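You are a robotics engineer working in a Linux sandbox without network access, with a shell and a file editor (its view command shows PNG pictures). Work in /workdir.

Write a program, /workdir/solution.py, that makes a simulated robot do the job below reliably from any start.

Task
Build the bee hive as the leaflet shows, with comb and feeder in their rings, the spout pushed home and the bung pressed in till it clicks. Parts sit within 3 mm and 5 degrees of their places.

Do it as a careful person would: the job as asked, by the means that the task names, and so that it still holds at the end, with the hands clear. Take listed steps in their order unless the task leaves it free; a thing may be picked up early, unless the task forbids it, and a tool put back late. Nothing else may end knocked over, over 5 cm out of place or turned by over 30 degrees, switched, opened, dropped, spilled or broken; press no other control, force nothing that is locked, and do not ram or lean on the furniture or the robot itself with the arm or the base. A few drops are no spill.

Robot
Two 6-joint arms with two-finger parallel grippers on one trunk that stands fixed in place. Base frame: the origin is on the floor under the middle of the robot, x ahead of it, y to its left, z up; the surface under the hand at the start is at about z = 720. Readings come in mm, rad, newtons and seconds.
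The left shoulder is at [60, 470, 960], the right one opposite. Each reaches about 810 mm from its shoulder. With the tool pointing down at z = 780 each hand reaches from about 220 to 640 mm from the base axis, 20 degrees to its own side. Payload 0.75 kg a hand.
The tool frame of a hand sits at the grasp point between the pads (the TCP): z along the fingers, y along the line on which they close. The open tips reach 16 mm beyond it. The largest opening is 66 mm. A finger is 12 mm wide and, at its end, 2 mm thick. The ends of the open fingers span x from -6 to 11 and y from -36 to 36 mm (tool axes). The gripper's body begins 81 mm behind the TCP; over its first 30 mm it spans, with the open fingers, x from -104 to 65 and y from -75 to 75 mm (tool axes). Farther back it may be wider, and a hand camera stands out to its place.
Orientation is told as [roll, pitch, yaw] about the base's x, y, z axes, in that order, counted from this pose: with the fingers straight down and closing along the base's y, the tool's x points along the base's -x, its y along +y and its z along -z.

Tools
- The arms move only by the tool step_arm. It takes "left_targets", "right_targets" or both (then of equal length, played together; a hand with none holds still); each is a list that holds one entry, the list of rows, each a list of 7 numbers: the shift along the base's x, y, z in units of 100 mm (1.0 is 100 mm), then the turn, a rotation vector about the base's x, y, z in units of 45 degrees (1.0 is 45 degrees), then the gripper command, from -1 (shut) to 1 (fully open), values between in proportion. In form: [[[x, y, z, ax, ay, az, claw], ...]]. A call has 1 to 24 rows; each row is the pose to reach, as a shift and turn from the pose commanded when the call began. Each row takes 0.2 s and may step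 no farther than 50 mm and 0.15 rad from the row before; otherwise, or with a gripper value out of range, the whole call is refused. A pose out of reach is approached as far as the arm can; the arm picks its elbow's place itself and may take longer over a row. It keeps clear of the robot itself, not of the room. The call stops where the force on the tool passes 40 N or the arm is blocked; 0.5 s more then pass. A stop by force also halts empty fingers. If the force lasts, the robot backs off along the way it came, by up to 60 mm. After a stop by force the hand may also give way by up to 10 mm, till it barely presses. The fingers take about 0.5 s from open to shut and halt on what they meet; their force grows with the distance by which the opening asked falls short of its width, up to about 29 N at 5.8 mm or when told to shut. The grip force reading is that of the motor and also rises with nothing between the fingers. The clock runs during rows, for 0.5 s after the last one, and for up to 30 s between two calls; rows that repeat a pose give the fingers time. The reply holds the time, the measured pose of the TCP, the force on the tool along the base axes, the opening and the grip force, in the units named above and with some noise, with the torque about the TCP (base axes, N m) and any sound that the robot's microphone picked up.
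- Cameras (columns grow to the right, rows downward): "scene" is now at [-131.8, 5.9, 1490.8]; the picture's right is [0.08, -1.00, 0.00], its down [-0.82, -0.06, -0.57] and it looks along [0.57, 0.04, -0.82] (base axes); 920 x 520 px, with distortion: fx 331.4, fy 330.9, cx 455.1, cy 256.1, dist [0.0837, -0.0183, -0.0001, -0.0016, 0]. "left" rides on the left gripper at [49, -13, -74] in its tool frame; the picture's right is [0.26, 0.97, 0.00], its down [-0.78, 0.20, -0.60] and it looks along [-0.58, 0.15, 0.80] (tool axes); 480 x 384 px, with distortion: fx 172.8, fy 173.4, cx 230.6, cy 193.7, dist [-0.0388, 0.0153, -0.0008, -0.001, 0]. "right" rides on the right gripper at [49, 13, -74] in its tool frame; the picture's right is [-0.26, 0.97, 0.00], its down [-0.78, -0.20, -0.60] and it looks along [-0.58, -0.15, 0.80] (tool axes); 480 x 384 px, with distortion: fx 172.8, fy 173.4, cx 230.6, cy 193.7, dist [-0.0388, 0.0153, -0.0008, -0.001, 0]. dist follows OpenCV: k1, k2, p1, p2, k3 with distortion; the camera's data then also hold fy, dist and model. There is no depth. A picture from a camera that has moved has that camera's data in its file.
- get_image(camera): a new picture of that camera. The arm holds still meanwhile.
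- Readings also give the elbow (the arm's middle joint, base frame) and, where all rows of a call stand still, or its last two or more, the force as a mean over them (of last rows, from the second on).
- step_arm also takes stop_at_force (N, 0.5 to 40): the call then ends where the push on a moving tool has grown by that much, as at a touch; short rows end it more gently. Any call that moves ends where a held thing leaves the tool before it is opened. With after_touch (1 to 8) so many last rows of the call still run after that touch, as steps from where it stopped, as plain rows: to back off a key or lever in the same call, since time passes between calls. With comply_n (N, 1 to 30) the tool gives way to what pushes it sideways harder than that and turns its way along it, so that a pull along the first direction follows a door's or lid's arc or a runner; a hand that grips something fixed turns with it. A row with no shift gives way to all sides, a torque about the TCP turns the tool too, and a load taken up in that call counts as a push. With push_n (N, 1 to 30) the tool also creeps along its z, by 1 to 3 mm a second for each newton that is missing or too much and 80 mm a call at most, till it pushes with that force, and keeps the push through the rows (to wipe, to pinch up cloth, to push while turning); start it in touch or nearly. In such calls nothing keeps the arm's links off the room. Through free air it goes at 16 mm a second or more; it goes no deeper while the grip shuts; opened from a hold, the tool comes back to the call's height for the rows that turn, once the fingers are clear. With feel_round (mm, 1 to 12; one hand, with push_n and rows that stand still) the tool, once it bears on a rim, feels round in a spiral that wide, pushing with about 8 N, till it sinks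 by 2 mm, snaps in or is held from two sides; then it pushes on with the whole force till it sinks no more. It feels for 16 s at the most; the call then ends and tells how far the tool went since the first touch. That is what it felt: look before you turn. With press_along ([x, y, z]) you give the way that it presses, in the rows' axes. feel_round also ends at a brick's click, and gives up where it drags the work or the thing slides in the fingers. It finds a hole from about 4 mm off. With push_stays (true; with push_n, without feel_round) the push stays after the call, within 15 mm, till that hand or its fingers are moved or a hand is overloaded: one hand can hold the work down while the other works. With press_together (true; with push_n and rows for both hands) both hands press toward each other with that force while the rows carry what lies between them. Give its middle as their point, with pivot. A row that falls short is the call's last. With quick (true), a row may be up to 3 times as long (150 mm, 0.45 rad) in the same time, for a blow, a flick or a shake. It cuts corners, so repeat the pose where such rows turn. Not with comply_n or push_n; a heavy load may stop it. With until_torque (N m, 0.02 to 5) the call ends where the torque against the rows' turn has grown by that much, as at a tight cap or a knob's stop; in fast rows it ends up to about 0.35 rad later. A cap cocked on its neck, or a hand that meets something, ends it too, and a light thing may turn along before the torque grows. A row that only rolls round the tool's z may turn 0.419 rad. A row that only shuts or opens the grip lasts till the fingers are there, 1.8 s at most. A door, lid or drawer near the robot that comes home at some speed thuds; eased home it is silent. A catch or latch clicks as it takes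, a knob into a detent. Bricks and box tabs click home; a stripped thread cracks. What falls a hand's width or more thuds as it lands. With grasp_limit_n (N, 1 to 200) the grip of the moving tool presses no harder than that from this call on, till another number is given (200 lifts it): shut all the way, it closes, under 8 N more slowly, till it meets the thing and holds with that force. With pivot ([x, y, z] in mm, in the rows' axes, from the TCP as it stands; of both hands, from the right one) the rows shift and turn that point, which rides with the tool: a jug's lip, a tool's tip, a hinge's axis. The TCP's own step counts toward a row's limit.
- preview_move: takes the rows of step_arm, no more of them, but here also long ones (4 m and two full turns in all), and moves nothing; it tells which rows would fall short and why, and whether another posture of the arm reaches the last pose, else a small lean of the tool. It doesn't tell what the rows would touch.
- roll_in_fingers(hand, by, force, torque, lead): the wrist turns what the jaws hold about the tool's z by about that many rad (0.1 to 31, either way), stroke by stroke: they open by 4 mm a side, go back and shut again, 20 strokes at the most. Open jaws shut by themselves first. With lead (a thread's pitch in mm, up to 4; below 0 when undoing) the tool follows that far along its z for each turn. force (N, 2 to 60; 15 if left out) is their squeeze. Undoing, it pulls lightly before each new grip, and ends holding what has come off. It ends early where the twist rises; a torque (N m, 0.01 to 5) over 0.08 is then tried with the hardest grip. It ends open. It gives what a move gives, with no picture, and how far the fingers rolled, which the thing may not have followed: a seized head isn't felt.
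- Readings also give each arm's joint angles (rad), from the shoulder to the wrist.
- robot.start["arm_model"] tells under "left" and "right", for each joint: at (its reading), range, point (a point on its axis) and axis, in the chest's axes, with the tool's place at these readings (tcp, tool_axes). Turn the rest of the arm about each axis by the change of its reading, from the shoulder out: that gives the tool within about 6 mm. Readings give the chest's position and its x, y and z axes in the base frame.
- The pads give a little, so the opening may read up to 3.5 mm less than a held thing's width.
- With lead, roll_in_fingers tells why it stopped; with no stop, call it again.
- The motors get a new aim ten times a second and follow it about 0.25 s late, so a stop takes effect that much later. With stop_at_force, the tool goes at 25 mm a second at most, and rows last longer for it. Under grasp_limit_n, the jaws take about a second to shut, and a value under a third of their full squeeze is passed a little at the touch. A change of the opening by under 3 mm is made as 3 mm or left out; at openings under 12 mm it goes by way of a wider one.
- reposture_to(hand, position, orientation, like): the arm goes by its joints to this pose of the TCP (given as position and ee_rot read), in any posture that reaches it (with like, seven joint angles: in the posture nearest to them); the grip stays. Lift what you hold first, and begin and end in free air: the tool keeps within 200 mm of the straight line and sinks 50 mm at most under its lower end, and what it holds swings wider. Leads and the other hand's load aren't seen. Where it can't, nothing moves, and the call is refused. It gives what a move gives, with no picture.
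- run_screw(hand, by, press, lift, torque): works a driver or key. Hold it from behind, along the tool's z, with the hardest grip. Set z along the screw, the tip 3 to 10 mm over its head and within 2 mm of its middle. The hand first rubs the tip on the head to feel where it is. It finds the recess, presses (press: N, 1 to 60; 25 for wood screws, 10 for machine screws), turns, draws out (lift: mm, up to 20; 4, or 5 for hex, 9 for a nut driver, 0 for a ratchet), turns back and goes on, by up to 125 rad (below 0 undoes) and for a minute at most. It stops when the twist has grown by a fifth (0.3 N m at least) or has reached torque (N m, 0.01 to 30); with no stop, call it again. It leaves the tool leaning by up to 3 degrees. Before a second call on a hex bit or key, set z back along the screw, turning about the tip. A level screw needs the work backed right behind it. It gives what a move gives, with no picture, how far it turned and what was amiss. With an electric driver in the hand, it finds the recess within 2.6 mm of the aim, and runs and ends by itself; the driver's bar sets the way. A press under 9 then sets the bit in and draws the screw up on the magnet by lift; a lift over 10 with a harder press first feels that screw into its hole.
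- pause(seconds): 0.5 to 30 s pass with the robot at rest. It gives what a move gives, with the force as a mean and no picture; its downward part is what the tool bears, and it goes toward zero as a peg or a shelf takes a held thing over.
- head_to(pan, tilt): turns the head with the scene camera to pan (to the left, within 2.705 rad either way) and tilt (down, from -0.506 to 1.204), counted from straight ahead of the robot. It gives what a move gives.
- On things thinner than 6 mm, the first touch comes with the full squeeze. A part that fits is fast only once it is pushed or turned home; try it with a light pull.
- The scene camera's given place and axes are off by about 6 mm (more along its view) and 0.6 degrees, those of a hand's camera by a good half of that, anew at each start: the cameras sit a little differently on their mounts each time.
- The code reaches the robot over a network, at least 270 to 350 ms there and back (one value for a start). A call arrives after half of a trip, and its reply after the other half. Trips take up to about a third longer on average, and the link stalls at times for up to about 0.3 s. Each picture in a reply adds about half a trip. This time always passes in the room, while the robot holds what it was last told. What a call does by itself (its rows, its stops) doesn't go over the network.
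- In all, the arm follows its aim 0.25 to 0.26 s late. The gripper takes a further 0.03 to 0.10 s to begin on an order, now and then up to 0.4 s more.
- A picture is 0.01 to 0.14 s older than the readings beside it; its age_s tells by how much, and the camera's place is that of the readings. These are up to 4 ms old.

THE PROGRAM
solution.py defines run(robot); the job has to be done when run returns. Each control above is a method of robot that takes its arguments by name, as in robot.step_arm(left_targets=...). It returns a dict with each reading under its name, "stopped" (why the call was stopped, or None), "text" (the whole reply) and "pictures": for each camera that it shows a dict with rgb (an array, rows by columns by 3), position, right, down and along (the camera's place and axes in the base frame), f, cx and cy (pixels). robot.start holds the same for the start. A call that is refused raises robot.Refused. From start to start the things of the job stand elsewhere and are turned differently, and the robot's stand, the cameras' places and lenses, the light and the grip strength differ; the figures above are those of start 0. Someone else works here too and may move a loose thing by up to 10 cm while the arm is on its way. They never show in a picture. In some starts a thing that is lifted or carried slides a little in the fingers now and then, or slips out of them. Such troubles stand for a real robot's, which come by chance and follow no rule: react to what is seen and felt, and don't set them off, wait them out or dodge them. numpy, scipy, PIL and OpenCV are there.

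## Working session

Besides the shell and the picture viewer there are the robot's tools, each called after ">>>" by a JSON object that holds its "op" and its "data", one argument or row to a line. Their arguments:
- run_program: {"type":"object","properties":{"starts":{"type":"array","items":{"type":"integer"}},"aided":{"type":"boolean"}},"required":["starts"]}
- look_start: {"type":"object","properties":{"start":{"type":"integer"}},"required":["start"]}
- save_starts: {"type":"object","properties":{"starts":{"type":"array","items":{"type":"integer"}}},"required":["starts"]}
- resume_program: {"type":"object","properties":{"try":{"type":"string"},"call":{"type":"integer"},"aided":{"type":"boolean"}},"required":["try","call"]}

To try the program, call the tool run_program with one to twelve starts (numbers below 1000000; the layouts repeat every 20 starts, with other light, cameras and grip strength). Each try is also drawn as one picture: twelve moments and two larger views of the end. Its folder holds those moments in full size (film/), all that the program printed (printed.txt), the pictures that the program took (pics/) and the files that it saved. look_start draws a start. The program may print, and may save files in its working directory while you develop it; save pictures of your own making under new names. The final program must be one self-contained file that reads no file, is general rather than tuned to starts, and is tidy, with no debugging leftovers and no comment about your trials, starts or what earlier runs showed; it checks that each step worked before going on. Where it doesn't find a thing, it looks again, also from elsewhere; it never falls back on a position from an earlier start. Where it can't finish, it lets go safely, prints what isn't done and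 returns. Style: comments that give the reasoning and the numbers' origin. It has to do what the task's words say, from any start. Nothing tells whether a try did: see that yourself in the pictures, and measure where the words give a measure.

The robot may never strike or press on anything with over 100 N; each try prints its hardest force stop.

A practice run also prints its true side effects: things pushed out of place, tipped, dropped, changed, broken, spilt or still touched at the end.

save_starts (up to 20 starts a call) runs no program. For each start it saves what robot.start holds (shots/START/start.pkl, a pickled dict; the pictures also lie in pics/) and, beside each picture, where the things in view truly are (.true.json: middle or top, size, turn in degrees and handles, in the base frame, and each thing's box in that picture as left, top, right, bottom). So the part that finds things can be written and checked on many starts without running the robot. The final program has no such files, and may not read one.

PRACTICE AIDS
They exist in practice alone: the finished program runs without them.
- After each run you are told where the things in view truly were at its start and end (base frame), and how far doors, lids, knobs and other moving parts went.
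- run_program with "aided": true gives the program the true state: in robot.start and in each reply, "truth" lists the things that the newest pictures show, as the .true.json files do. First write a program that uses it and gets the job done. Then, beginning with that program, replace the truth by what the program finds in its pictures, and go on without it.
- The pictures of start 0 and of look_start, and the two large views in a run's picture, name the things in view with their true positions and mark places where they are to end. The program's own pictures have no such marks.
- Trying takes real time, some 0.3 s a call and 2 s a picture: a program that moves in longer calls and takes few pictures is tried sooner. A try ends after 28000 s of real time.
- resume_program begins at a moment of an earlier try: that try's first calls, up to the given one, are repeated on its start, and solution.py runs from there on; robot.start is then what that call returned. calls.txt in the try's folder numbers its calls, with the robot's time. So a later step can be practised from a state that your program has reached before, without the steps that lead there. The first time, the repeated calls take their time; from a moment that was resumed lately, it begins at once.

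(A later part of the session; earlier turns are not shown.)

```bash
cd /workdir; sed -n '/step 2/,$p' runs/016_start7/notes.txt | cut -c1-150; echo; sed -n '/step 3/,$p' runs/016_start3/notes.txt | grep -v " scene "| cut -c1-150
```

```text
[36] === step 2 lay_floor t=95 cpu=15
[36]   miss floor [-79.3  37.2   0. ] 174.05
[36] drag right z [ 0.26  0.22 -0.94] to [424. -33. 720.] 28.93 -101.60
[38]   track right floor ok met 0.55 sc 0.41 sh 0.60 chi 2 r [-0.4 -0.2  1. ] [ 0.4 -0.1 -0.1]
[40]   settle right True [ 0.2 -0.  -2.3]
[42] grip right (0, 200) 2.10 33.30
[45] grip right (22,) 22.00 0.00
[47]   track right floor ok met 0.58 sc 0.61 sh 0.61 chi 3 r [ 7.7  3.1 -0.1] [-0.3  0.3  5.2]
[47]   miss floor [-11.6   1.5   0. ] 48.71
[47] drag right z [-0. -0. -1.] to [417. -43. 720.] -96.40 -145.12
[50]   track right floor ok met 0.64 sc 0.67 sh 0.60 chi 3 r [ 0.  -1.1  0.2] [-0.6 -0.5  0. ]
[51]   settle right True [-0.2 -1.3 -1.8]
[53] grip right (0, 200) 4.20 33.40
[55] grip right (22,) 22.00 0.10
[57]   track right floor FAIL met 0.44 sc 0.56 sh 0.59 chi 70 r [-7.3 -3.9  2.9] [-0.9  4.1 21.7]
[57]   search right floor [(0.4, [418.0, -37.0]), (0.31, [418.0, -36.0])]
[57]   track right floor ok met 0.50 sc 0.59 sh 0.48 chi 8 r [-3.1  2.  -6.8] [ 4.3 -0.2  0.3]
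[57]   miss floor [-3.4 -1.3 -1.9] 68.19
[57] drag right z [-0.13 -0.11 -0.98] to [416. -44. 720.] 146.79 -145.14
[59]   track right floor ok met 0.36 sc 0.34 sh 0.61 chi 11 r [-1.4  0.1  0.2] [ 0.1  2.1 -0.1]
[60]   settle right True [-0.3 -0.6 -0.8]
[62] grip right (0, 200) 3.50 33.60
[65] grip right (22,) 22.00 0.10
[67]   track right floor ok met 0.51 sc 0.22 sh 0.59 chi 5 r [-9.   0.2  0.6] [  0.1  -0.1 -14.2]
[67]   miss floor [-8.2  2.6  0. ] 14.73
[67] drag right z [-0. -0. -1.] to [417. -43. 720.] -159.85 -145.12
[69]   track right floor ok met 0.36 sc 0.31 sh 0.60 chi 1 r [-0.2 -0.2  0.2] [-0.2 -0.2 -0.1]
[70]   settle right True [-0.4  0.2 -0.7]
[72] grip right (0, 200) 2.10 33.00
[74] grip right (22,) 22.00 0.00
[76]   track right floor ok met 0.39 sc 0.27 sh 0.55 chi 0 r [0.4 1.7 0.1] [ 0.1 -0.   1.2]
[76]   miss floor [0.3 2.9 0. ] 1.05
[78] === step 3 ('comb',) t=192 cpu=21
[78] plan comb left G [ 0. -0. 23.] z [ 0.32 -0.12 -0.94] goal [419. -45. 746.]
[80]   track left comb ok met 0.55 sc 0.47 sh 1.00 chi 0 r [ 0.  -0.6 -0.1] [ -0.1  -0.6 -18.5]
[81]   settle left True [ 0.2  1.  -2.5]
[82]   settle left True [ 0.4 -0.6 -0.9]
[83] grip left (0, 200) 47.20 32.60
[88]   track left floor ok met 0.45 sc 0.18 sh 0.34 chi 2 r [-0.6 -0.1  0.5] [-0.2 -0.4  0.4]
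[88]   track left comb ok met 0.52 sc 0.46 sh 0.92 chi 0 r [ 1.3 -0.8  0.6] [-0.5 -0.8 -1. ]
[89]   track right floor ok met 0.38 sc 0.32 sh 0.83 chi 3 r [ 0.9  1.2 -0.1] [-0.3 -0.1 -0.1]
[89]   track right comb ok met 0.52 sc 0.45 sh 0.86 chi 0 r [ 1.1 -0.1  0.1] [ 0.5  0.4 -3.6]
[91]   track right floor ok met 0.40 sc 0.34 sh 0.74 chi 2 r [0.4 0.5 0.6] [-0.3  0.1 -0.2]
[91]   track right comb ok met 0.55 sc 0.43 sh 0.88 chi 4 r [ 1.1 -0.5 -0.7] [ 0.1 -0.5  7.2]
[94]   settle left False [ 0.9 -0.7  0.7]
[95]   miss comb [-1.5  0.4  0.7] 0.47
[96]   miss comb [-1.2  0.4  0.5] 0.45
[97]   track right floor ok met 0.41 sc 0.36 sh 0.75 chi 1 r [0.3 0.6 0.4] [-0.1  0.2 -0.2]
[97]   track right comb ok met 0.48 sc 0.39 sh 0.88 chi 0 r [ 0.5 -0.1 -0.1] [-0.1 -0.8  1.4]
[97]   miss comb [-1.1  0.6  0.2] 0.02
[98] grip left (60,) 59.80 0.10
[100]   track left floor ok met 0.40 sc 0.31 sh 0.57 chi 3 r [-1.9  0.1  0.1] [0.3 0.1 0.1]
[100]   track left comb ok met 0.45 sc 0.43 sh 1.00 chi 2 r [-1.3  2.7  0.4] [  0.    0.4 -41.3]
[101]   track right floor ok met 0.37 sc 0.32 sh 0.85 chi 1 r [-0.1  0.7  0.5] [-0.1 -0.   0.3]
[101]   track right comb ok met 0.46 sc 0.37 sh 1.00 chi 1 r [ 0.1  0.6 -0.1] [-0.   0.4  2. ]
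[101]   miss comb [-0.7 -0.4  0.3] 0.28
[104] === step 4 ('blue frame',) t=245 cpu=25
[104] plan blue frame left G [54.  0. 49.] z [ 0.    0.34 -0.94] goal [420. -45. 746.]
[106]   track left blue frame ok met 0.59 sc 0.59 sh 0.73 chi 1 r [ 0.4 -0.8 -0.1] [-0.2 -0.3  0.1]
[106] SETBACK the blue frame has been moved
[106] END the blue frame has been moved

[69] === step 3 ('comb',) t=162 cpu=18
[69] plan comb left G [ 1. -1. 22.] z [ 0.16 -0.06 -0.98] goal [415. -17. 746.]
[71]   track left comb ok met 0.34 sc 0.36 sh 1.00 chi 1 r [ 0.6 -0.4  0.2] [-0.2 -0.7 -6. ]
[72]   settle left True [ 0.1  0.2 -1.7]
[75]   settle left True [ 0.6 -0.2 -0.4]
[76] grip left (0, 200) 47.40 33.20
[80]   track left floor ok met 0.47 sc 0.31 sh 0.35 chi 1 r [-0.8  0.4 -0.5] [ 0.3 -0.1  0.3]
[80]   track left comb ok met 0.35 sc 0.46 sh 0.93 chi 0 r [-1.4  0.8  0.5] [-0.1  0.2 16.1]
[81]   track right floor ok met 0.46 sc 0.49 sh 0.83 chi 1 r [ 0.6 -0.6  0.4] [-0.  -0.3 -0. ]
[81]   track right comb ok met 0.50 sc 0.37 sh 0.81 chi 0 r [-0.  -0.4  0.1] [ 0.4  0.1 -0.8]
[83]   track right floor ok met 0.47 sc 0.57 sh 0.78 chi 1 r [0.1 0.3 0.3] [ 0.1 -0.3 -0.1]
[83]   track right comb ok met 0.47 sc 0.39 sh 0.82 chi 1 r [ 1.3 -0.7  0.3] [-0.1 -0.1  1.2]
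[84]   settle left True [ 0.5 -0.4 -1.1]
[85]   miss comb [-2.1  2.3  0.8] 0.27
[86]   miss comb [-0.1  1.5  0.7] 0.34
[87]   track right floor ok met 0.51 sc 0.56 sh 0.77 chi 1 r [0.2 0.2 0.4] [ 0.1 -0.2  0. ]
[87]   track right comb ok met 0.45 sc 0.40 sh 0.80 chi 0 r [ 0.6 -0.5  0.5] [ 0.5  0.  -2.7]
[87]   miss comb [0.2 1.3 0.8] 0.53
[88] grip left (60,) 60.30 0.00
[90]   track left floor ok met 0.45 sc 0.45 sh 0.51 chi 3 r [-1.1  1.2 -0.5] [ 0.  -0.3 -0.4]
[90]   track left comb ok met 0.28 sc 0.55 sh 1.00 chi 30 r [-1.   2.8  5.7] [  1.1 -12.7  -4.4]
[91]   track right floor ok met 0.48 sc 0.52 sh 0.88 chi 1 r [-0.3  0.3  0.3] [ 0.1 -0.2  0.2]
[91]   track right comb FAIL met 0.23 sc 0.19 sh 1.00 chi -1 r [0. 0. 0.] [0. 0. 0.]
[91]   miss comb [-0.7  1.2  5.1] 9.57
[91] SETBACK the comb is 5.3 mm and 10 degrees off
[91] END the comb is 5.3 mm and 10 degrees off
```

```bash
cd /workdir/dev; python3 rp.py 016_start3 71 87:comb 90:comb 91:comb; cp v.png v2.png; python3 rp.py 016_start7 8 106; python3 -c "
import cv2,numpy as np
a=cv2.imread('v2.png'); b=cv2.imread('v.png'); a[480:,480:]=b; cv2.imwrite('v.png',a)"; grep "blue" ../runs/016_start7/notes.txt | cut -c1-140
```

```text
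[6]   search scene blue frame [(0.65, [403.0, 278.0]), (0.65, [403.0, 277.0])]
[6]   track scene blue frame ok met 0.72 sc 0.66 sh 1.00 chi 0 r [ 1.7 -4.8  5.9] [ 0.2 -0.5 -1.6]
[8]   track left blue frame ok met 0.66 sc 0.28 sh 0.95 chi 5 r [ -7.6 -14.5  -2.9] [-1.7 -1.6  6.4]
[104] === step 4 ('blue frame',) t=245 cpu=25
[104] plan blue frame left G [54.  0. 49.] z [ 0.    0.34 -0.94] goal [420. -45. 746.]
[106]   track left blue frame ok met 0.59 sc 0.59 sh 0.73 chi 1 r [ 0.4 -0.8 -0.1] [-0.2 -0.3  0.1]
[106] SETBACK the blue frame has been moved
[106] END the blue frame has been moved
```

View /workdir/dev/v.png

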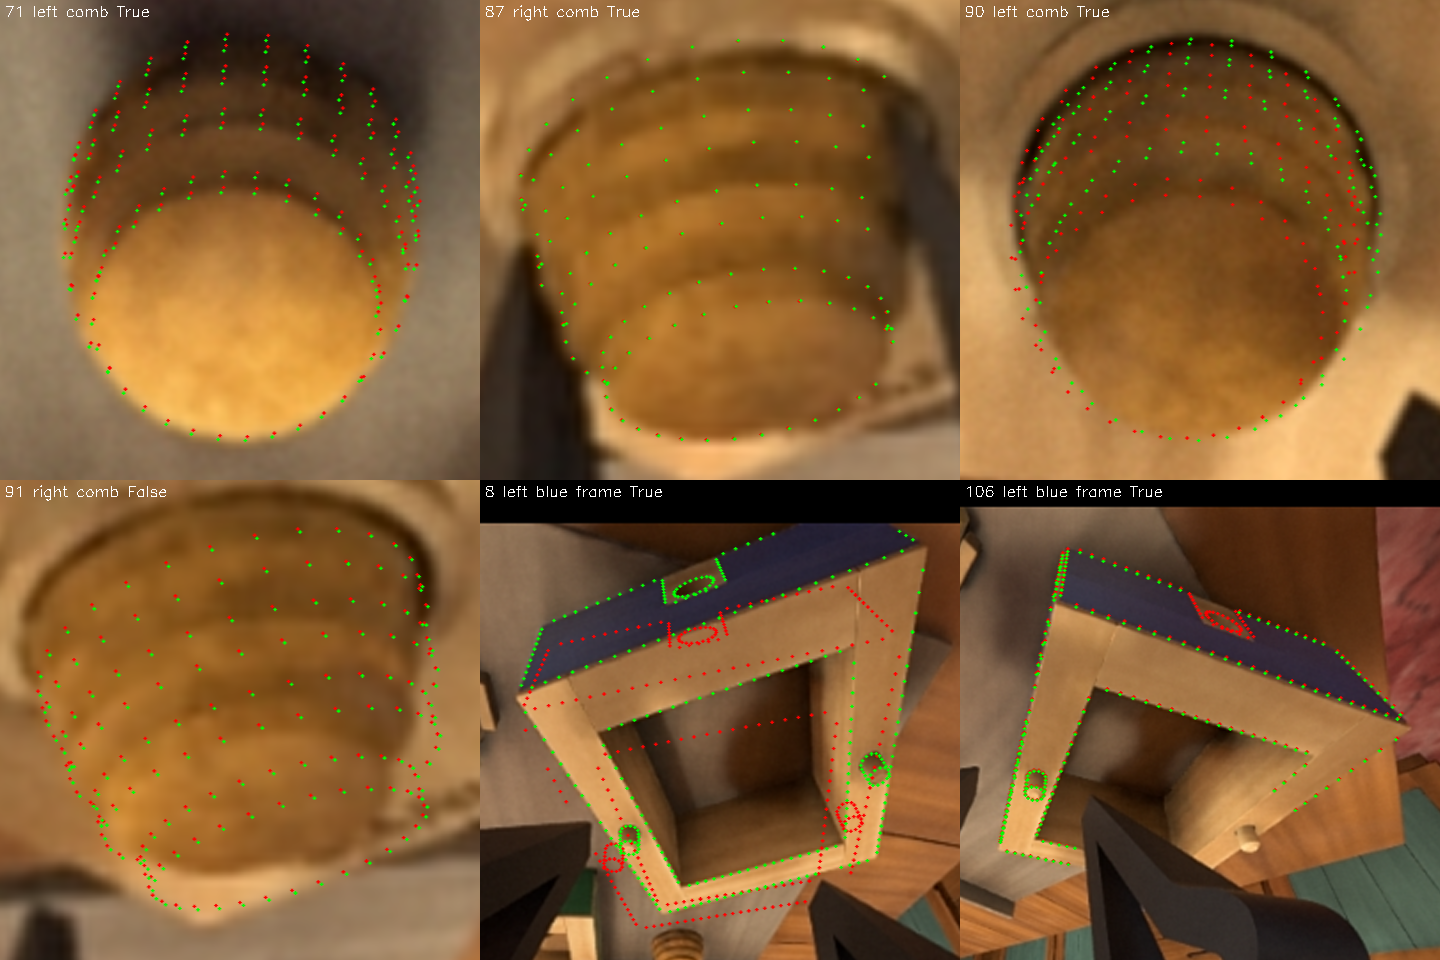

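```bash
cd /workdir/dev; cat > t.py <<'E'
from ed import *
# shapes
sub('b_shapes.py',"""        patch = paint
        if paint == 'blue' and angle == 0:
            # The entrance lies in a bare patch, 21 wide and 32.4 high.
            patch = 'bare'
""","""        if paint == 'blue' and angle == 0:
            # The entrance lies in a bare patch, 21 wide and 32.4 high.
""")
sub('b_shapes.py',"""                    (patch, moved(T, spots(grid((-4, 4), [y], (7, 12)), -Y))),
""","")
sub('b_shapes.py',"""    'bare': ((-113, 0.85, 4.3), (7, 0.25, 0.5)),
""","")
# vision
sub('c_vision.py',"""            J = np.c_[slope, np.cross(points, slope)]
""","""            J = np.c_[slope, np.cross(points, slope)]
            J[:, 5] *= not self.shape.round
""")
sub('c_vision.py',"""    def hunt(self""","""    def support(self, T):
        \"\"\"Edges that are found speak for a pose, edges that are missing against it.\"\"\"
        return (self.evidence(T, 1)[0].max() - 0.25) * len(self.edges(T)[0])

    def hunt(self""")
sub('e_world.py',"""        T, information, pull, met = max((sight.fit(U, 4 * doubt + spread(0.5, 0.5)) for U in starts),
                                        key=lambda fit: fit[3] * min(1, 3 * sight.edges(fit[0])[1]))
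""","""
        def merit(fit):
            x = twist(inv(T) @ fit[0])
            surprise = x @ np.linalg.solve(doubt + spread(0.5, 0.5), x)
            return fit[3] * min(1, 3 * sight.edges(fit[0])[1]) - 0.002 * surprise

        T, information, pull, met = max((sight.fit(U, 4 * doubt + spread(0.5, 0.5)) for U in starts), key=merit)
""")
sub('e_world.py',"""        score, twin = max(((sight.match(T @ twin, 0)[0], twin) for twin in twins),
                          key=first, default=(0, None))
        if score <= 1.03 * sight.match(T, 0)[0]:
""","""        support, twin = max(((sight.support(T @ twin), twin) for twin in twins),
                            key=first, default=(-np.inf, None))
        if support < sight.support(T) + 2:
""")
E
python3 t.py; cat > d9.py <<'E'
from lib import *
for r in ('013_start3','013_start12','013_start7','015','016_start3','016_start7'):
    R=Run(r); s=int(R.dir.split('start')[1]); W=shot(s)[1]
    for e in R.tracks:
        n=e['name']
        if e['cam'] in SIDES and e['ok'] and ('frame' in n or n=='floor') and n in W and e['T'] is not None:
            w=R.world(e); p=R.pic(e['n']); si=w.sight(p,n); T=e['T']; A=w.pose(p.camera+' camera')@T
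            cand=[k for k in W if (k==n or 'yellow' in k and 'yellow' in n) and norm(W[k][:2,3]-A[:2,3])<40]
            if not cand: continue
            d=wrap(heading(W[cand[0]][:3,0])-heading(A[:3,0])); S=SHAPES[n]
            sup={a:si.support(T@shift(*S.centre)@turn(Z,a)@shift(*-S.centre)) for a in (0,*S.twins)}
            k=round(d/90)*90%(360 if n in('floor','blue frame') else 180)
            print(r,e['n'],n,'true',k,'margin %.1f'%(sup.get(k,np.nan)-max(v for a,v in sup.items() if a!=k)),{a:round(float(v)) for a,v in sup.items()})
E
python3 d9.py
```

```text
015 8 blue frame true 0 margin 11.6 {0: 110, 90: 84, 180: 98, 270: 84}
015 10 green frame true 0 margin 13.3 {0: 111, 90: 98}
015 12 floor true 0 margin 59.1 {0: 114, 180: 55}
015 23 first yellow frame true 0 margin 32.2 {0: 133, 90: 101}
015 25 second yellow frame true 0 margin 21.4 {0: 145, 90: 123}
015 27 floor true 0 margin 55.3 {0: 96, 180: 41}
015 38 floor true 0 margin 33.0 {0: 42, 180: 9}
016_start3 8 blue frame true 180 margin 8.2 {0: 87, 90: 75, 180: 96, 270: 75}
016_start3 10 green frame true 0 margin 15.2 {0: 108, 90: 93}
016_start3 12 floor true 0 margin 51.3 {0: 100, 180: 48}
016_start3 22 first yellow frame true 0 margin 37.1 {0: 142, 90: 105}
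016_start3 24 second yellow frame true 0 margin 21.5 {0: 143, 90: 122}
016_start3 26 floor true 0 margin 55.3 {0: 112, 180: 57}
016_start3 50 floor true 0 margin 26.6 {0: 26, 180: -1}
016_start7 8 blue frame true 0 margin 12.4 {0: 112, 90: 85, 180: 100, 270: 85}
016_start7 10 green frame true 0 margin 16.8 {0: 114, 90: 97}
016_start7 12 floor true 0 margin 65.9 {0: 121, 180: 55}
016_start7 23 first yellow frame true 0 margin 34.3 {0: 133, 90: 99}
016_start7 25 second yellow frame true 0 margin 19.6 {0: 144, 90: 124}
016_start7 27 floor true 0 margin 55.0 {0: 93, 180: 38}
016_start7 38 floor true 0 margin 37.1 {0: 49, 180: 12}
016_start7 106 blue frame true 180 margin 3.3 {0: 87, 90: 80, 180: 98, 270: 95}
```

```bash
cd /workdir/dev; cat > t.py <<'E'
from ed import *
sub('e_world.py','def track(self, picture, name):','def track(self, picture, name, untwin=False):')
sub('e_world.py',"if self.parent.get(name, name) is None and picture.camera in SIDES:","if untwin:")
E
python3 t.py; cat > ../src/g_job.py <<'E'
# ---------------------------------------------------------------- the job

def seat_at(z):
    return shift(0, 0, FLOOR_H + z)


# Where each part belongs, in the floor's frame and in the leaflet's order. The
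# frames are 60, 45, 40 and 40 high, and a honey frame's bottom is 5 thick.
# Every part goes in along its own -z.
SEATS = {
    'comb': seat_at(0),
    'blue frame': seat_at(0),
    'spout': seat_at(HOLE_Z) @ shift(0, SPOUT_SHANK - HALF, 0) @ turn(X, 90) @ turn(Z, 90),
    'green frame': seat_at(60),
    'first yellow frame': seat_at(105),
    'second yellow frame': seat_at(145),
    'feeder': seat_at(150),
    'lid': seat_at(185),
    'bung': seat_at(185 + LID_H - BUNG_SHANK),
}
# How far before its seat a part first meets the ring, the pegs or the hole.
GUIDE = dict.fromkeys(SEATS, PEG_H) | {'comb': 5, 'feeder': 4, 'spout': SPOUT_SHANK, 'bung': BUNG_SHANK}
# A part that doesn't go in is drawn back and offered again, at last a little aside.
STRAYS = ((0, 0), (0, 0), (0, 0), (1.3, 0), (-1.3, 0), (0, 1.3), (0, -1.3))
LEANS = range(-50, 51, 10)
AROUND = range(0, 360, 20)
FOUND = 0.2     # the least search score that is worth a closer look
SLID = spread((1, 1, 0), (0, 0, 0.5))       # what a touch may do to a thing on the table


def grasp(point, azimuth, lean):
    """The tool's pose with the spot 8 mm behind the fingertips at this point.

    It leans about the line on which the fingers close, so the pads stay upright.
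    """
    return shift(*point) @ turn(Z, azimuth) @ turn(Y, lean) @ DOWN @ shift(-FINGER_X, 0, -8)


def tiptoe(point, azimuth, lean):
    """Like grasp(), with the fingertips' lowest spot at the point."""
    corner = FINGER[-1, 1] * np.clip(lean / 20, -1, 1)
    return shift(0, 0, FINGER[-1, 1] * abs(np.sin(lean * DEG)) - corner * np.sin(lean * DEG)) @ \
        grasp(point, azimuth, lean) @ shift(corner, 0, -8)


def grasps(name):
    """The ways to hold a part, in its own frame, and its width between the pads."""
    if name == 'lid':       # by a batten, the tips 2.5 mm over the plate
        return [grasp((0, y, LID_H + 10.5), azimuth, lean)
                for y in (-49.3, 49.3) for azimuth in (0, 180) for lean in LEANS], 16.5
    if name == 'floor':     # across its ring, only to drag it
        return [tiptoe((0, 0, FLOOR_H), azimuth, lean) for azimuth in AROUND for lean in LEANS[1:-1]], 62
    if name == 'spout':     # from behind by its rear half, leaving the shank free
        return [inv(SHAPES[name].rest) @ grasp((-15, 0, 13), azimuth, sign * lean)
                for azimuth, sign in ((0, -1), (180, 1)) for lean in (35, 45, 55)], 22
    if SHAPES[name].round:
        z, width = {'comb': (14, 48), 'feeder': (19, 33), 'bung': (23, 27.6)}[name]
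        return [grasp((0, 0, z), azimuth, lean) for azimuth in AROUND for lean in LEANS], width
    z = SHAPES[name].edges[:, 2].max() - PEG_H - 17     # by a wall; a peg fits between the pads
    return [turn(Z, wall) @ grasp((0, -PEG_X, z), azimuth, lean)
            for wall in (0, 90, 180, 270) for azimuth in (0, 180) for lean in LEANS], HALF - INNER


def alike(name, T):
    """The poses in which a part is as well placed as in T."""
    if name in ('blue frame', 'spout', 'floor'):
        return [T]
    return [T @ turn(Z, angle) for angle in (AROUND if SHAPES[name].round else (0, 180))]


def nearest(name, T, goal):
    """The goal turned about its axis as near to the pose T as serves equally well."""
    if SHAPES[name].round:
        return goal @ turn(Z, heading((inv(goal) @ T)[:3, 0]))
    return max(alike(name, goal), key=lambda G: G[:3, 0] @ T[:3, 0])


def miss(name, T, goal):
    """The offset along the goal's axes and the degrees by which a part misses it."""
    D = inv(nearest(name, T, goal)) @ T
    return (inv(goal) @ T)[:3, 3], norm(rotvec(D[:3, :3])) / DEG


class Job(Rig):

    def __init__(self, robot):
        super().__init__(robot)
        self.built = []
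        self.inspected = set()      # loose parts seen from near by since they last moved
        self.source = {}            # where each part was picked up
        self.views = 0

    # -- finding the parts

    def loose(self):
        return [name for name in self.world.parts() if name not in BOARDS and not self.world.parent[name]]

    def lay_out(self, name, F):
        self.world.put(name, None, F @ SHAPES[name].rest, spread((12, 12, 5), (4, 4, 6)))

    def overview(self):
        """Parks the arms and brings the layout up to date from the scene camera."""
        world = self.world
        for side in SIDES:
            self.park(side)
        picture = self.picture('scene')
        if 'scene camera' not in world.local:
            world.put('scene camera', None, picture.told, spread(6, 0.6))
        new = []
        for name in SHAPES:
            if world.parent.get(name) or (name == 'floor' and self.built):
                continue
            score = 0
            if name in world.local:
                sight, T = world.sight(picture, name), world.relative('scene camera', name)[0]
                score = sight.match(T, 2)[0]
                if score > 2 * FOUND or sight.edges(T)[1] < 0.6 or name in BOARDS:
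                    continue
            found = world.search(picture, name)
            if found and found[0][0] > max(FOUND, 1.5 * score):
                self.lay_out(name, found[0][1])
                self.inspected.discard(name)
                new.append(name)
        for name in new:
            world.stand(name)
            world.track(picture, name)

    def spot(self, picture, name, untwin=False):
        """Finds a loose part in a hand's picture, also if it has been moved."""
        world = self.world
        if world.track(picture, name, untwin):
            return True
        self.inspected.discard(name)
        for score, F in world.search(picture, name, world.pose(name)[:3, 3], 130)[:3]:
            before = copy.deepcopy(world.__dict__)
            self.lay_out(name, F)
            if score > FOUND and world.stand(name) and world.track(picture, name, True):
                return True
            world.__dict__ = before
        return False

    def inspect(self, name, side):
        """Looks at a loose part from near by; at the blue frame from its front or back."""
        world, shape = self.world, SHAPES[name]
        for _ in range(3):
            T = world.pose(name)
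            yaw = heading(T[:3, 0])
            azimuths = range(0, 360, 30)
            if name == 'blue frame':
                azimuths = [yaw + a + b for a in (-90, 90) for b in (-35, 0, 35)]
            # Rolling the wrist from view to view sets its errors apart from the camera's.
            self.views += 1
            roll, twirl = (0, 1.3, -1.3)[self.views % 3], (0.5, -0.5)[self.views % 2]
            q = self.viewpoint(side, apply(T, shape.centre), np.array([130, 165, 210]) + shape.radius,
                               azimuths, (55, 45) if name == 'blue frame' else (60, 75, 45),
                               lambda q, _: 0.4 * abs(q[5] - roll) + 0.5 * abs(q[3] - twirl),
                               room=25 + 3 * np.sqrt(world.doubt(None, side)[:3, :3].trace() / 3))
            if q is None:
                break
            self.travel(side, q, FULL_OPENING)
            if not self.spot(self.picture(side), name, untwin=True):
                break
            D = inv(T) @ world.pose(name)
            if norm(D[:3, 3]) < 40 and (name != 'blue frame' or abs(D[0, 0]) > 0.8):
                self.inspected.add(name)
                return
        raise Setback(f'the {name} is not where it seemed to be')

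    def nearer_side(self, name):
        middle = np.mean(self.world.area(), 0)[1]
        return 'left' if self.world.pose(name)[1, 3] > middle else 'right'

    def make_sure_of(self, name):
        if name not in self.world.local:
            raise Setback(f'the {name} is nowhere to be seen')
        if name not in self.inspected:
            self.inspect(name, self.nearer_side(name))

    def survey(self):
        """Finds all parts. Seeing each from near by also calibrates the arms."""
        for side in SIDES:
            for name in self.loose():
                if name == 'floor' or (self.nearer_side(name) == side and name not in self.inspected):
                    self.inspect(name, side)
            self.park(side)

    def see_hive(self, picture):
        """Fits the hive's parts that show well; tells whether any did."""
        world, seen = self.world, False
        for name in [name for name in ['floor'] + self.built if not SHAPES[name].round][::-1][:3]:
            T = world.relative(f'{picture.camera} camera', name)[0]
            if world.sight(picture, name).edges(T)[1] > 0.25:
                seen |= world.track(picture, name)
        return seen

    def see(self, side, name):
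        """Fits the hive and a part on it or on its way there; tells whether both showed."""
        picture = self.picture(side)
        return self.see_hive(picture) & self.world.track(picture, name)

    # -- taking hold

    def plan(self, name, ways, goals=(), rise=0, ignore=()):
        """The hand and grasp that serve best both where the part is and at one of the goals."""
        here, (choices, width) = self.world.pose(name), ways
        options = []
        for side, (index, G) in itertools.product(SIDES, enumerate(choices)):
            T = here @ G
            take = [inverse(side, T @ shift(0, 0, -back)) for back in (0, 25, 55)]
            cost = max(map(strain, take)) + 1.5 * (1 + T[2, 2])
            for goal in (goals or [here]) if cost < np.inf else ():
                give = [inverse(side, goal @ shift(0, 0, z) @ G) for z in (0, rise)]
                options.append((cost + max(map(strain, give)), side, index, take, give, goal))
        obstacles = {side: self.obstacles(side, [name, *ignore]) for side in SIDES}
        itself = Solids([(here, SHAPES[name].solids)])
        good, room_here, opening = [], {}, min(width + 20, FULL_OPENING)
        for cost, side, index, take, give, goal in sorted(options, key=first):
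            if cost == np.inf or (good and cost > min(good, key=first)[0]):
                break
            if (side, index) not in room_here:
                room_here[side, index] = min(self.clearance(side, take, obstacles[side], opening),
                                             self.clearance(side, take[:1], itself, opening) + 4)
            room = room_here[side, index]
            if room > 3:
                room = min(room, self.clearance(side, give, obstacles[side], min(width + 12, opening)))
            if room > 3:
                good.append((cost + 0.1 * max(0, 9 - room), side, choices[index], goal))
        if not good:
            raise Setback(f'no way to grasp the {name}')
        return min(good, key=first)[1:]

    def reach(self, side, name, G, opening, near=24, tolerance=1.5):
        """Brings the hand to so near before the grasp G, looking at the part last thing."""
        world = self.world
        self.travel(side, inverse(side, world.pose(name) @ G @ shift(0, 0, -55)), opening)
        planned = world.pose(name) @ G
        if world.parent[name]:
            world.loosen('floor', SLID)
            seen = self.see_hive(self.picture(side))
        else:
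            world.loosen(name, SLID if name != 'spout' else spread(0.5, 1))
            seen = self.spot(self.picture(side), name)
        T = world.pose(name) @ G
        if not seen or distance_apart(T, planned) > 25:
            raise Setback(f'the {name} is not where it was')
        self.slide(side, T @ shift(0, 0, -near))
        self.settle(side, T @ shift(0, 0, -near), world.pose(side)[:3, 3], (tolerance, tolerance, 2.5))
        return T

    def shut(self, side, name, width, force=200):
        self.grip(side, 0, force)
        if not width - 5 < self.world.opening[side] < width + 3:
            self.world.loosen(name, spread(5, 3))
            raise Setback(f'the fingers missed the {name}')

    def pick(self, side, name, G):
        world, width = self.world, grasps(name)[1]
        T = self.reach(side, name, G, min(width + 20, FULL_OPENING))
        self.slide(side, T, 8)
        self.settle(side, T, world.pose(side)[:3, 3], (1.2, 1.2, 1.5))
        self.shut(side, name, width)
        self.source.setdefault(name, world.pose(name))
        world.attach(name, side, spread(2, 2))
        self.lift(side, 25)

    def let_go(self, side, name, parent, rise=35):
        self.grip(side, min(grasps(name)[1] + 12, FULL_OPENING))
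        self.world.attach(name, parent, spread(1, 1))
        self.lift(side, rise)

    def tool_for(self, name, goal):
        """The tool's pose that puts the held part at the goal."""
        T = self.world.pose(name)
        if T[:3, 0] @ goal[:3, 0] > 0.97:       # a round part needn't be turned the last bit
            goal = nearest(name, T, goal)
        return goal @ inv(self.world.local[name])

    def set_down(self, side, name, goal):
        world = self.world
        self.travel(side, inverse(side, shift(0, 0, 25) @ self.tool_for(name, goal)))
        world.loosen(name, spread(2, 2))
        world.track(self.picture(side), name)
        T = self.tool_for(name, goal)
        self.slide(side, shift(0, 0, 8) @ T)
        self.slide(side, shift(0, 0, -1) @ T, 4, free=False)
        self.let_go(side, name, None)
        world.loosen(name, spread(2, 2))
        world.stand(name)

    # -- the floor

    def site(self):
        """Where the floor is to lie: between the boards, near the table's front edge.

        There both arms reach the top of the hive. The entrance faces the left
        shoulder, so that this arm pushes the spout straight away from itself.
        """
        centre = np.mean([self.world.pose(board)[:3, 3] for board in BOARDS], 0) - 80 * X
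        return shift(*centre[:2], TABLE_Z) @ turn(Z, heading(SHOULDER['left'] - centre) + 90)

    def free_spots(self, name, keep_off):
        """Footprints on level ground, away from the other parts and these points."""
        world, site = self.world, self.site()[:3, 3]
        others = Solids(world.groups((name, *BOARDS, *SIDES)))
        low, high = world.area()
        spots = []
        for point in grid(*map(np.arange, low + (70, 150), high - (110, 150), (15, 15)), [0]):
            heights = {world.ground(name, shift(*point + 12 * np.array([x, y, 0])))
                       for x in (-1, 1) for y in (-1, 1)}
            if len(heights) > 1 or None in heights:
                continue
            point[2] = heights.pop()
            room = min(others.distance(point[None] + 20 * Z, 200)[0], norm(keep_off - point).min() - 115)
            if room > SHAPES[name].radius + 8:
                spots.append((norm(point - site) - 4 * min(room, 70), shift(*point)))
        return [F for _, F in sorted(spots, key=first)]

    def clear_site(self):
        """Sets the small parts aside that lie in the floor's way or next to the site."""
        site = self.site()
        way = np.linspace(apply(self.world.pose('floor'), SHAPES['floor'].centre), site[:3, 3], 8)
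        keep_off = np.vstack([way, apply(site, -45 * Y)])
        for name in ('feeder', 'bung', 'comb'):
            if norm(keep_off - self.world.pose(name)[:3, 3]).min() < 112 + SHAPES[name].radius:
                self.make_sure_of(name)
                goals = [T for F in self.free_spots(name, keep_off)[:30:6] for T in alike(name, F)[::2]]
                side, G, goal = self.plan(name, grasps(name), goals, 25)
                self.park(other_side(side))
                self.pick(side, name, G)
                self.set_down(side, name, goal)
                del self.source[name]

    def plan_drag(self, goal):
        """The hand, grasp and course that bring the floor nearest to the goal."""
        world, shape = self.world, SHAPES['floor']
        here, middle = world.pose('floor'), shift(*shape.centre)
        A, B = here @ middle, goal @ middle
        way, angle = B[:3, 3] - A[:3, 3], wrap(heading(B[:3, 0]) - heading(A[:3, 0]))
        solids = Solids(world.groups(('floor', *SIDES)))
        skin = np.vstack([box_edges(solid, 12)[:, :3] for solid in shape.solids[-2:]])
        turns = [angle * share for share in (1, 0.75, 0.5, 0.3, 0.15, 0)]
        turns += [-np.sign(angle) * step for step in (90, 60, 30)] if abs(angle) > 120 else []
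        courses = []
        for share, degrees in itertools.product((1, 0.5, 0), turns):
            left = (1 - share) * norm(way) + min(abs(wrap(angle - degrees)), 170) * 0.9
            course = [shift(*share * way * min(1, 1.5 * s)) @ A @ turn(Z, degrees * s) @ inv(middle)
                      for s in np.linspace(0, 1, 13)]
            rooms = [solids.distance(apply(T, skin)).min() for T in course]
            if (share or degrees) and min(rooms) > min(5, rooms[0] - 0.5):
                courses.append((left, course))
        starts = [(side, G) for side, G in itertools.product(SIDES, grasps('floor')[0])
                  if strain(inverse(side, here @ G @ shift(0, 0, -55))) < np.inf]
        for _, course in sorted(courses, key=first):
            options = []
            for side, G in starts:
                path = [inverse(side, T @ G) for T in course[::2]]
                cost = max(map(strain, path))
                if cost < 2 and np.abs(np.diff(path, axis=0)).max() < 0.9:
                    options.append((cost + 4 * (1 + G[2, 2]), side, G, path))
            for _, side, G, path in sorted(options, key=first)[:40]:
                if self.clearance(side, path, self.obstacles(side, ['floor']), FULL_OPENING) > 10:
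                    return side, G, course
        raise Setback('no way to move the floor')

    def lay_floor(self):
        """Drags the floor to the site by its ring, in as many grasps as the turn takes."""
        world, goal = self.world, self.site()
        for _ in range(6):
            self.make_sure_of('floor')
            offset, degrees = miss('floor', world.pose('floor'), goal)
            if norm(offset) < 15 and degrees < 8:
                return
            side, G, course = self.plan_drag(goal)
            self.park(other_side(side))
            # The ring is only 4 mm narrower than the open fingers, and 5 mm high.
            T = self.reach(side, 'floor', G, FULL_OPENING, near=10, tolerance=0.8)
            self.slide(side, shift(0, 0, -1.5) @ T, 4, free=False)
            self.shut(side, 'floor', grasps('floor')[1])
            world.attach('floor', side, spread(1, 1))
            poses = [T @ G for T in course]
            self.drive(side, [q for A, B in zip(poses, poses[1:]) for q in straight(side, A, B, 25)], False, 1)
            self.grip(side, FULL_OPENING)
            world.attach('floor', None, spread(3, (2, 2, 8)))
            world.stand('floor')
            self.lift(side, 40)
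            self.inspect('floor', side)
        raise Setback('the floor does not get to its place')

    # -- building

    def watch(self, side, name, goal, tools):
        """Puts this hand's camera where it sees the part go in, clear of the other's poses."""
        world, worker, width = self.world, other_side(side), grasps(name)[1]
        more = [group for T in tools for group in arm_solids(worker, inverse(worker, T), width + 12)]
        more += [(goal @ shift(0, 0, z), SHAPES[name].solids) for z in (0, 45)]
        screen = Solids(more[:3] + world.groups((name, *SIDES)))
        skin, mount = apply(goal @ shift(0, 0, 5), SHAPES[name].skin[::3]), world.local[f'{side} camera']

        def cost(q, _):
            return 2 * screen.hide(skin, (forward(side, q) @ mount)[:3, 3]).mean()

        q = self.viewpoint(side, apply(goal, SHAPES[name].centre),
                           np.array([130, 160, 200, 240]) + SHAPES[name].radius, AROUND,
                           (50, 60, 40) if name == 'feeder' else (30, 40, 20), cost, more)
        if q is None:
            raise Setback(f'no view of the place for the {name}')
        self.travel(side, q, FULL_OPENING)

    def stack(self, name):
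        """Takes a part and puts it into its ring, onto its pegs or into its hole."""
        world, hover = self.world, GUIDE[name] + 4
        before = {'blue frame': 45, 'feeder': 55}.get(name, hover + 15)     # clear of comb and walls
        side, G, goal = self.plan(name, grasps(name), alike(name, world.pose('floor') @ SEATS[name]), before)
        seat, watcher = inv(world.pose('floor')) @ goal, other_side(side)

        def tool(*offset):
            return self.tool_for(name, world.pose('floor') @ seat @ shift(*offset))

        def left_to_go():
            return miss(name, world.pose(name), world.pose('floor') @ seat)[0]

        self.park(watcher)
        self.pick(side, name, G)
        self.watch(watcher, name, goal, [goal @ shift(0, 0, z) @ G for z in (hover, 0, before)])
        self.travel(side, inverse(side, goal @ shift(0, 0, before) @ G))
        world.loosen(name, spread(2, 2))
        world.loosen('floor', SLID)
        if not self.see(side, name) | self.see(watcher, name):
            raise Setback(f'the {name} or the hive is not where it should be')
        for stray in STRAYS:
            self.slide(side, tool(*stray, hover), 8)
            self.see(watcher, name)
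            self.settle(side, tool(*stray, hover), world.pose(name)[:3, 3], axes=goal[:3, :3])
            # Half way first: if the part stands on its guide, that presses but lightly.
            for depth in (GUIDE[name] / 2, -1):
                self.slide(side, tool(*stray, depth), 3, free=False)
                if left_to_go()[2] > depth + 3.5:
                    break
            world.loosen(name, spread(1.5, 1.5))
            world.loosen('floor', spread((4, 4, 0), (0, 0, 2)) if name == 'spout' else SLID)
            seen = self.see(watcher, name)
            offset = left_to_go()
            if seen and offset[2] < max(0.6 * GUIDE[name], 2.5) and norm(offset[:2]) < 3:
                break
            self.slide(side, shift(*goal[:3, 2] * (hover + 2 - offset[2])) @ world.pose(side))
            self.see(side, name)
        else:
            raise Setback(f'the {name} does not go into its place')
        self.let_go(side, name, 'floor', before + 5)
        self.look_over(name, (side, watcher))

    def look_over(self, name, sides):
        self.world.loosen('floor', SLID)
        if not any([self.see(side, name) for side in sides]):
            raise Setback(f'the {name} is not to be seen in its place')

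    def draw_spout(self):
        """Slides the spout back, since the chocks beside it leave no room for a deep grasp."""
        world, rest = self.world, SHAPES['spout'].rest
        if 'spout' in self.source and norm((self.source['spout'] - world.pose('spout'))[:3, 3]) < 6:
            return
        # The chocks reach up to its axis. The tips rest on them, and pinch lightly.
        choices = [inv(rest) @ tiptoe((-8, 0, 12), azimuth, lean) for azimuth in (0, 180) for lean in LEANS]
        side, G, _ = self.plan('spout', (choices, 10))
        T = self.reach(side, 'spout', G, 29, near=14, tolerance=0.9)
        self.slide(side, shift(0, 0, -2) @ T, 4, free=False)
        self.shut(side, 'spout', 22, force=10)
        world.attach('spout', side, spread(0.5, 1))
        self.slide(side, shift(*14 * world.pose('spout')[:3, 2]) @ shift(0, 0, -0.5) @ T, 4, free=False)
        self.let_go(side, 'spout', None)
        world.loosen('spout', spread(3, 2))
        world.stand('spout')
        self.source['spout'] = world.pose('spout')

    def push_spout(self):
        """Pushes the spout home with one finger while the other backs the wall from inside.

        So the light hive bears no net force and stays where it is.
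        """
        world = self.world
        home = HALF - INNER + SPOUT_LENGTH - SPOUT_SHANK
        width = home + max(miss('spout', world.local['spout'], SEATS['spout'])[0][2], 0)
        choices = [grasp((0, -INNER - width / 2, HOLE_Z), azimuth, lean) for azimuth in (0, 180) for lean in LEANS]
        side, G, _ = self.plan('blue frame', (choices, width), ignore=['spout'])
        self.park(other_side(side))
        T = self.reach(side, 'blue frame', G, FULL_OPENING, tolerance=1.0)
        self.slide(side, T, 8)
        self.grip(side, 0)
        self.slide(side, shift(*world.pose('floor')[:3, 1] * (width - home) / 2) @ T, 2, free=False)
        self.grip(side, 0)
        left = world.opening[side] - home
        world.put('spout', 'floor', SEATS['spout'] @ shift(0, 0, max(left, 0)), spread((0.5, 0.5, 1.5), 1))
        self.grip(side, min(home + left + 12, FULL_OPENING))
        self.lift(side, 70)
        world.loosen('floor', spread((3, 3, 0), (0, 0, 2)))
        self.look_over('spout', [side])

    def press_bung(self):
        """Presses the bung's head with the shut fingers, ever harder, till it clicks."""
        world = self.world
        choices = [tiptoe((0, 0, BUNG_H + 1), azimuth, lean) for azimuth in AROUND for lean in LEANS]
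        side, G, _ = self.plan('bung', (choices, 0))
        T = self.reach(side, 'bung', G, 0, near=10)
        self.slide(side, shift(0, 0, -3) @ T, 4, free=False)
        for force in (12, 18, 24, 30, 35):
            if 'click' not in self.heard:
                self.press(side, -force * Z)
        self.lift(side, 50)
        self.grip(side, FULL_OPENING)
        world.loosen('bung', spread((0.3, 0.3, 4), 1))
        self.look_over('bung', SIDES)

    def confirm(self, name):
        """Takes in that a part sits in its seat, if what was seen allows it."""
        world = self.world
        seat = nearest(name, world.local[name], SEATS[name])
        offset, degrees = miss(name, world.local[name], seat)

        def measure():
            T, J = world.relative('floor', name)
            return twist(inv(T) @ seat), J

        play = spread((1.2, 1.2, 0.3), (0.5, 0.5, 90)) if SHAPES[name].round else spread(0.4, 0.3)
        if np.abs(offset).max() > 3 or not world.update(measure, play, gate=30):
            if name not in ('spout', 'bung') or offset[2] > GUIDE[name] - 2 or norm(offset[:2]) > 4:
                world.attach(name, None, spread(1, 1))
            raise Setback(f'the {name} is {norm(offset):.1f} mm and {degrees:.0f} degrees off')
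        self.built.append(name)

    def place(self, name):
        if self.world.parent.get(name) != 'floor':
            self.make_sure_of(name)
            if name == 'spout':
                self.draw_spout()
            self.heard = ''
            self.stack(name)
        if name == 'spout':
            self.push_spout()
        if name == 'bung':
            self.press_bung()
        self.confirm(name)

    # -- the whole

    def free_hands(self):
        """After a setback: puts back what is still held, opens the fingers and draws off."""
        world = self.world
        for side in SIDES:
            name = self.held(side)
            if name and name != 'floor' and world.opening[side] > grasps(name)[1] - 5:
                self.lift(side, 25)
                self.set_down(side, name, self.source[name])
            elif name or self.asked[side] == 0:
                self.grip(side, min(world.opening[side] + 14, FULL_OPENING))
                if name:
                    world.attach(name, None, spread(10, 10))
                    self.inspected.discard(name)
                self.lift(side, 40)

    def steps(self):
        return [self.survey, self.clear_site, self.lay_floor] + [
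            functools.partial(self.place, name) for name in SEATS]

    def begin(self):
        self.take(self.robot.head_to(pan=0.0, tilt=0.8))
        for side in SIDES:
            self.world.track(self.picture(side), side)


def run(robot):
    job = Job(robot)
    job.begin()
    for step in job.steps():
        for _ in range(3):
            try:
                job.free_hands()
                job.overview()
                step()
                break
            except Setback as setback:
                print(setback)
        else:
            return
E
cat > t.py <<'E'
from ed import *
sub('f_rig.py',"""        self.aim, self.trim, self.mount = {}, {}, {}
""","""        self.aim, self.trim, self.mount, self.heard = {}, {}, {}, ''
""")
sub('f_rig.py',"""        self.reply = reply
""","""        self.reply = reply
        self.heard += 'click' * ('click' in reply['text'].lower())
""")
sub('f_rig.py',"""    def grip(self""","""    def press(self, side, force):
        \"\"\"Leads the joints by as much as makes their springs give this force at the tips.\"\"\"
        q = self.world.q[side]
        torque = force @ jacobian(side, q, apply(forward(side, q), 16 * Z))[:3]
        sag, play = slack(side, q)
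        lead = torque / STIFFNESS
        command = q + sag + lead + np.clip(lead, -play, play)
        self.command(side, np.linspace(self.aim[side], command, 4)[1:], hold=3)

    def grip(self""")
sub('dev/wrap.py',"def trk(self, pic, name):","def trk(self, pic, name, *a):")
sub('dev/wrap.py',"ok = _trk(self, pic, name);","ok = _trk(self, pic, name, *a);")
sub('dev/wrap.py',"    Job.__init__ = init\n","    Job.__init__ = init; Job.begin = lambda s: None\n    _ov = Job.overview\n    Job.overview = lambda s: _ov(s) if CALLS[0] > CALL0 else None\n")
sub('dev/wrap.py',"_spy(Job, 'plan',","_spy(Rig, 'press', lambda s, r, side, f: note('  press', f, s.world.pose(side)[:3, 3].round(1), s.reply.get(side + '_mean force')))\n_spy(Job, 'plan',")
sub('dev/mock.py',"lambda self,p,n:True","lambda *a:True")
span('dev/mock.py',"    co=Job.close_on","    extra(job","""    def reach(side,name,G,*a,**k):
        bot.width=46 if job.world.parent[name] else grasps(name)[1]; out.append('%s:%s%d'%(name[:3] if 'yel' not in name else 'yel',side[0],np.degrees(np.arccos(-(job.world.pose(name)@G)[2,2])).round())); return Job.reach(job,side,name,G,*a,**k)
    job.reach=reach; out=[]; t0=time.time()
""")
sub('dev/mock.py',"try: step(); job.overview()","try: job.overview(); step()")
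E
python3 t.py; python3 -c "
from lib import *
for l in (-30,-10,0,10,30):
    T=tiptoe((0,0,0),0,l); print(l,apply(T,np.array([[3-5.2,0,16],[3+5.2,0,16]])).round(1).tolist())
print(load:=pickle.load(open('../shots/0/start.pkl','rb'))['text'][:0])"; bash mock.sh
```

```text
-30 [[9.0, 0.0, 5.2], [0.0, 0.0, 0.0]]
-10 [[7.7, 0.0, 1.8], [-2.6, 0.0, 0.0]]
0 [[5.2, 0.0, 0.0], [-5.2, 0.0, 0.0]]
10 [[2.6, 0.0, 0.0], [-7.7, 0.0, 1.8]]
30 [[-0.0, 0.0, 0.0], [-9.0, 0.0, 5.2]]

0 cpu 9 sim 203 calls 67 pics 35 fee:r10 flo:l10 com:l0 blu:l10 FAIL 5 no way to grasp the spout
1 cpu 7 sim 192 calls 67 pics 35 bun:r0 flo:r20 com:l20 blu:l0 FAIL 5 no way to grasp the spout
2 cpu 6 sim 175 calls 56 pics 33 flo:r10 com:l20 blu:l0 FAIL 5 no way to grasp the spout
3 cpu 9 sim 201 calls 66 pics 35 bun:r0 flo:r20 com:l10 blu:l10 FAIL 5 no way to grasp the spout
4 cpu 10 sim 211 calls 75 pics 37 fee:r0 bun:r10 flo:r0 com:l20 blu:l0 FAIL 5 no way to grasp the spout
5 cpu 7 sim 173 calls 54 pics 33 flo:l10 com:l10 blu:l0 FAIL 5 no way to grasp the spout
6 cpu 7 sim 199 calls 68 pics 35 bun:r0 flo:r20 com:l20 blu:l0 FAIL 5 no way to grasp the spout
7 cpu 7 sim 192 calls 64 pics 35 flo:r20 flo:r10 com:l20 blu:l20 FAIL 5 no way to grasp the spout
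8 cpu 7 sim 197 calls 66 pics 35 bun:r0 flo:r10 com:l30 blu:l30 FAIL 5 no way to grasp the spout
9 cpu 8 sim 215 calls 76 pics 37 fee:r0 flo:r40 flo:r10 com:l20 blu:l0 FAIL 5 no way to grasp the spout
10 cpu 8 sim 227 calls 76 pics 37 fee:r0 flo:r20 flo:r10 com:l20 blu:l0 FAIL 5 no way to grasp the spout
11 cpu 7 sim 210 calls 75 pics 37 fee:r0 flo:r30 flo:r0 com:l20 blu:l20 FAIL 5 no way to grasp the spout
12 cpu 6 sim 203 calls 69 pics 35 fee:r0 flo:r30 com:l40 blu:l30 FAIL 5 no way to grasp the spout
13 cpu 6 sim 161 calls 54 pics 27 bun:r10 flo:r0 com:l40 FAIL 4 no way to grasp the blue frame
14 cpu 8 sim 227 calls 79 pics 37 fee:l0 bun:r20 flo:l20 com:l10 blu:l0 FAIL 5 no way to grasp the spout
15 cpu 8 sim 200 calls 67 pics 35 bun:r0 flo:r10 com:l20 blu:l20 FAIL 5 no way to grasp the spout
16 cpu 7 sim 173 calls 56 pics 33 flo:l20 com:l0 blu:l0 FAIL 5 no way to grasp the spout
17 cpu 7 sim 196 calls 66 pics 35 bun:r0 flo:r10 com:l30 blu:l30 FAIL 5 no way to grasp the spout
18 cpu 5 sim 134 calls 43 pics 25 flo:r0 com:l40 FAIL 4 no way to grasp the blue frame
19 cpu 9 sim 254 calls 88 pics 39 fee:r0 bun:r30 flo:r30 flo:r10 com:l20 blu:l0 FAIL 5 no way to grasp the spout
```

```bash
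cd /workdir/dev; sed -i 's/T=T@turn(X,90)@shift(0,0,-22)/T=T@turn(X,90)@turn(Z,90)@shift(0,0,-22)/' lib.py; cat > m4.py <<'E'
from mock import *
import mock
def extra(job,bot):
    pl=job.plan
    def plan(name,ways,goals=(),rise=0,ignore=()):
        try: return pl(name,ways,goals,rise,ignore)
        except Setback:
            here=job.world.pose(name); print(name,here[:3,3],heading(here[:3,0]),[(g[:3,3].round(),round(heading(g[:3,0]))) for g in goals][:2])
            for side in SIDES:
                ob=job.obstacles(side,[name,*ignore])
                for i,G in enumerate(ways[0]):
                    T=here@G; take=[inverse(side,T@shift(0,0,-b)) for b in (0,25,55)]; c=max(map(strain,take))
                    if c<np.inf:
                        give=[[inverse(side,g@shift(0,0,z)@G) for z in (0,rise)] for g in goals]
                        cg=[max(map(strain,g)) for g in give]
                        if min(cg,default=0)<np.inf: print(side,i,G[:3,3].round(),G[:3,2],'%.1f'%c,'room %.1f'%job.clearance(side,take,ob,min(66,ways[1]+20)),[('%.1f'%c,'%.1f'%job.clearance(side,g,ob,ways[1]+12)) for c,g in zip(cg,give) if c<np.inf][:2])
            raise
    job.plan=plan
mock.extra=extra
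for s in sys.argv[1:]: go(int(s))
E
python3 m4.py 13 18; bash mock.sh
```

```text
blue frame [341.  245.  727.5] -70.0 [(array([ 359., -155.,  747.]), -154)]
left 23 [54. -3. 50.] [ 0.    0.64 -0.77] 0.4 room 20.2 [('0.1', '15.2')]
left 78 [-54.  -3.  50.] [ 0.    0.64 -0.77] 0.6 room -1.1 [('0.1', '17.7')]
13 cpu 7 sim 161 calls 54 pics 27 bun:r10 flo:r0 com:l40 FAIL 4 no way to grasp the blue frame
blue frame [408.  266.  727.5] 56.0 [(array([ 355., -159.,  747.]), -155)]
18 cpu 6 sim 134 calls 43 pics 25 flo:r0 com:l40 FAIL 4 no way to grasp the blue frame
0 cpu 9 sim 217 calls 74 pics 36 fee:r10 flo:l10 com:l0 blu:l10 spo:l0 FAIL 5 no way to grasp the spout
1 cpu 8 sim 207 calls 74 pics 36 bun:r0 flo:r20 com:l20 blu:l0 spo:l0 FAIL 5 no way to grasp the spout
2 cpu 7 sim 189 calls 63 pics 34 flo:r10 com:l20 blu:l0 spo:l0 FAIL 5 no way to grasp the spout
3 cpu 9 sim 216 calls 73 pics 36 bun:r0 flo:r20 com:l10 blu:l10 spo:l0 FAIL 5 no way to grasp the spout
4 cpu 9 sim 225 calls 82 pics 38 fee:r0 bun:r10 flo:r0 com:l20 blu:l0 spo:l0 FAIL 5 no way to grasp the spout
5 cpu 6 sim 187 calls 61 pics 34 flo:l10 com:l10 blu:l0 spo:l0 FAIL 5 no way to grasp the spout
6 cpu 6 sim 214 calls 75 pics 36 bun:r0 flo:r20 com:l20 blu:l0 spo:l0 FAIL 5 no way to grasp the spout
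7 cpu 6 sim 207 calls 71 pics 36 flo:r20 flo:r10 com:l20 blu:l20 spo:l0 FAIL 5 no way to grasp the spout
8 cpu 8 sim 212 calls 73 pics 36 bun:r0 flo:r10 com:l30 blu:l30 spo:l0 FAIL 5 no way to grasp the spout
9 cpu 8 sim 230 calls 83 pics 38 fee:r0 flo:r40 flo:r10 com:l20 blu:l0 spo:l0 FAIL 5 no way to grasp the spout
10 cpu 9 sim 242 calls 83 pics 38 fee:r0 flo:r20 flo:r10 com:l20 blu:l0 spo:l0 FAIL 5 no way to grasp the spout
11 cpu 8 sim 224 calls 82 pics 38 fee:r0 flo:r30 flo:r0 com:l20 blu:l20 spo:l0 FAIL 5 no way to grasp the spout
12 cpu 7 sim 218 calls 76 pics 36 fee:r0 flo:r30 com:l40 blu:l30 spo:l0 FAIL 5 no way to grasp the spout
13 cpu 7 sim 161 calls 54 pics 27 bun:r10 flo:r0 com:l40 FAIL 4 no way to grasp the blue frame
14 cpu 8 sim 241 calls 86 pics 38 fee:l0 bun:r20 flo:l20 com:l10 blu:l0 spo:l0 FAIL 5 no way to grasp the spout
15 cpu 7 sim 215 calls 74 pics 36 bun:r0 flo:r10 com:l20 blu:l20 spo:l0 FAIL 5 no way to grasp the spout
16 cpu 7 sim 187 calls 63 pics 34 flo:l20 com:l0 blu:l0 spo:l0 FAIL 5 no way to grasp the spout
17 cpu 6 sim 211 calls 73 pics 36 bun:r0 flo:r10 com:l30 blu:l30 spo:l0 FAIL 5 no way to grasp the spout
18 cpu 5 sim 134 calls 43 pics 25 flo:r0 com:l40 FAIL 4 no way to grasp the blue frame
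19 cpu 9 sim 269 calls 95 pics 40 fee:r0 bun:r30 flo:r30 flo:r10 com:l20 blu:l0 spo:l0 FAIL 5 no way to grasp the spout
```

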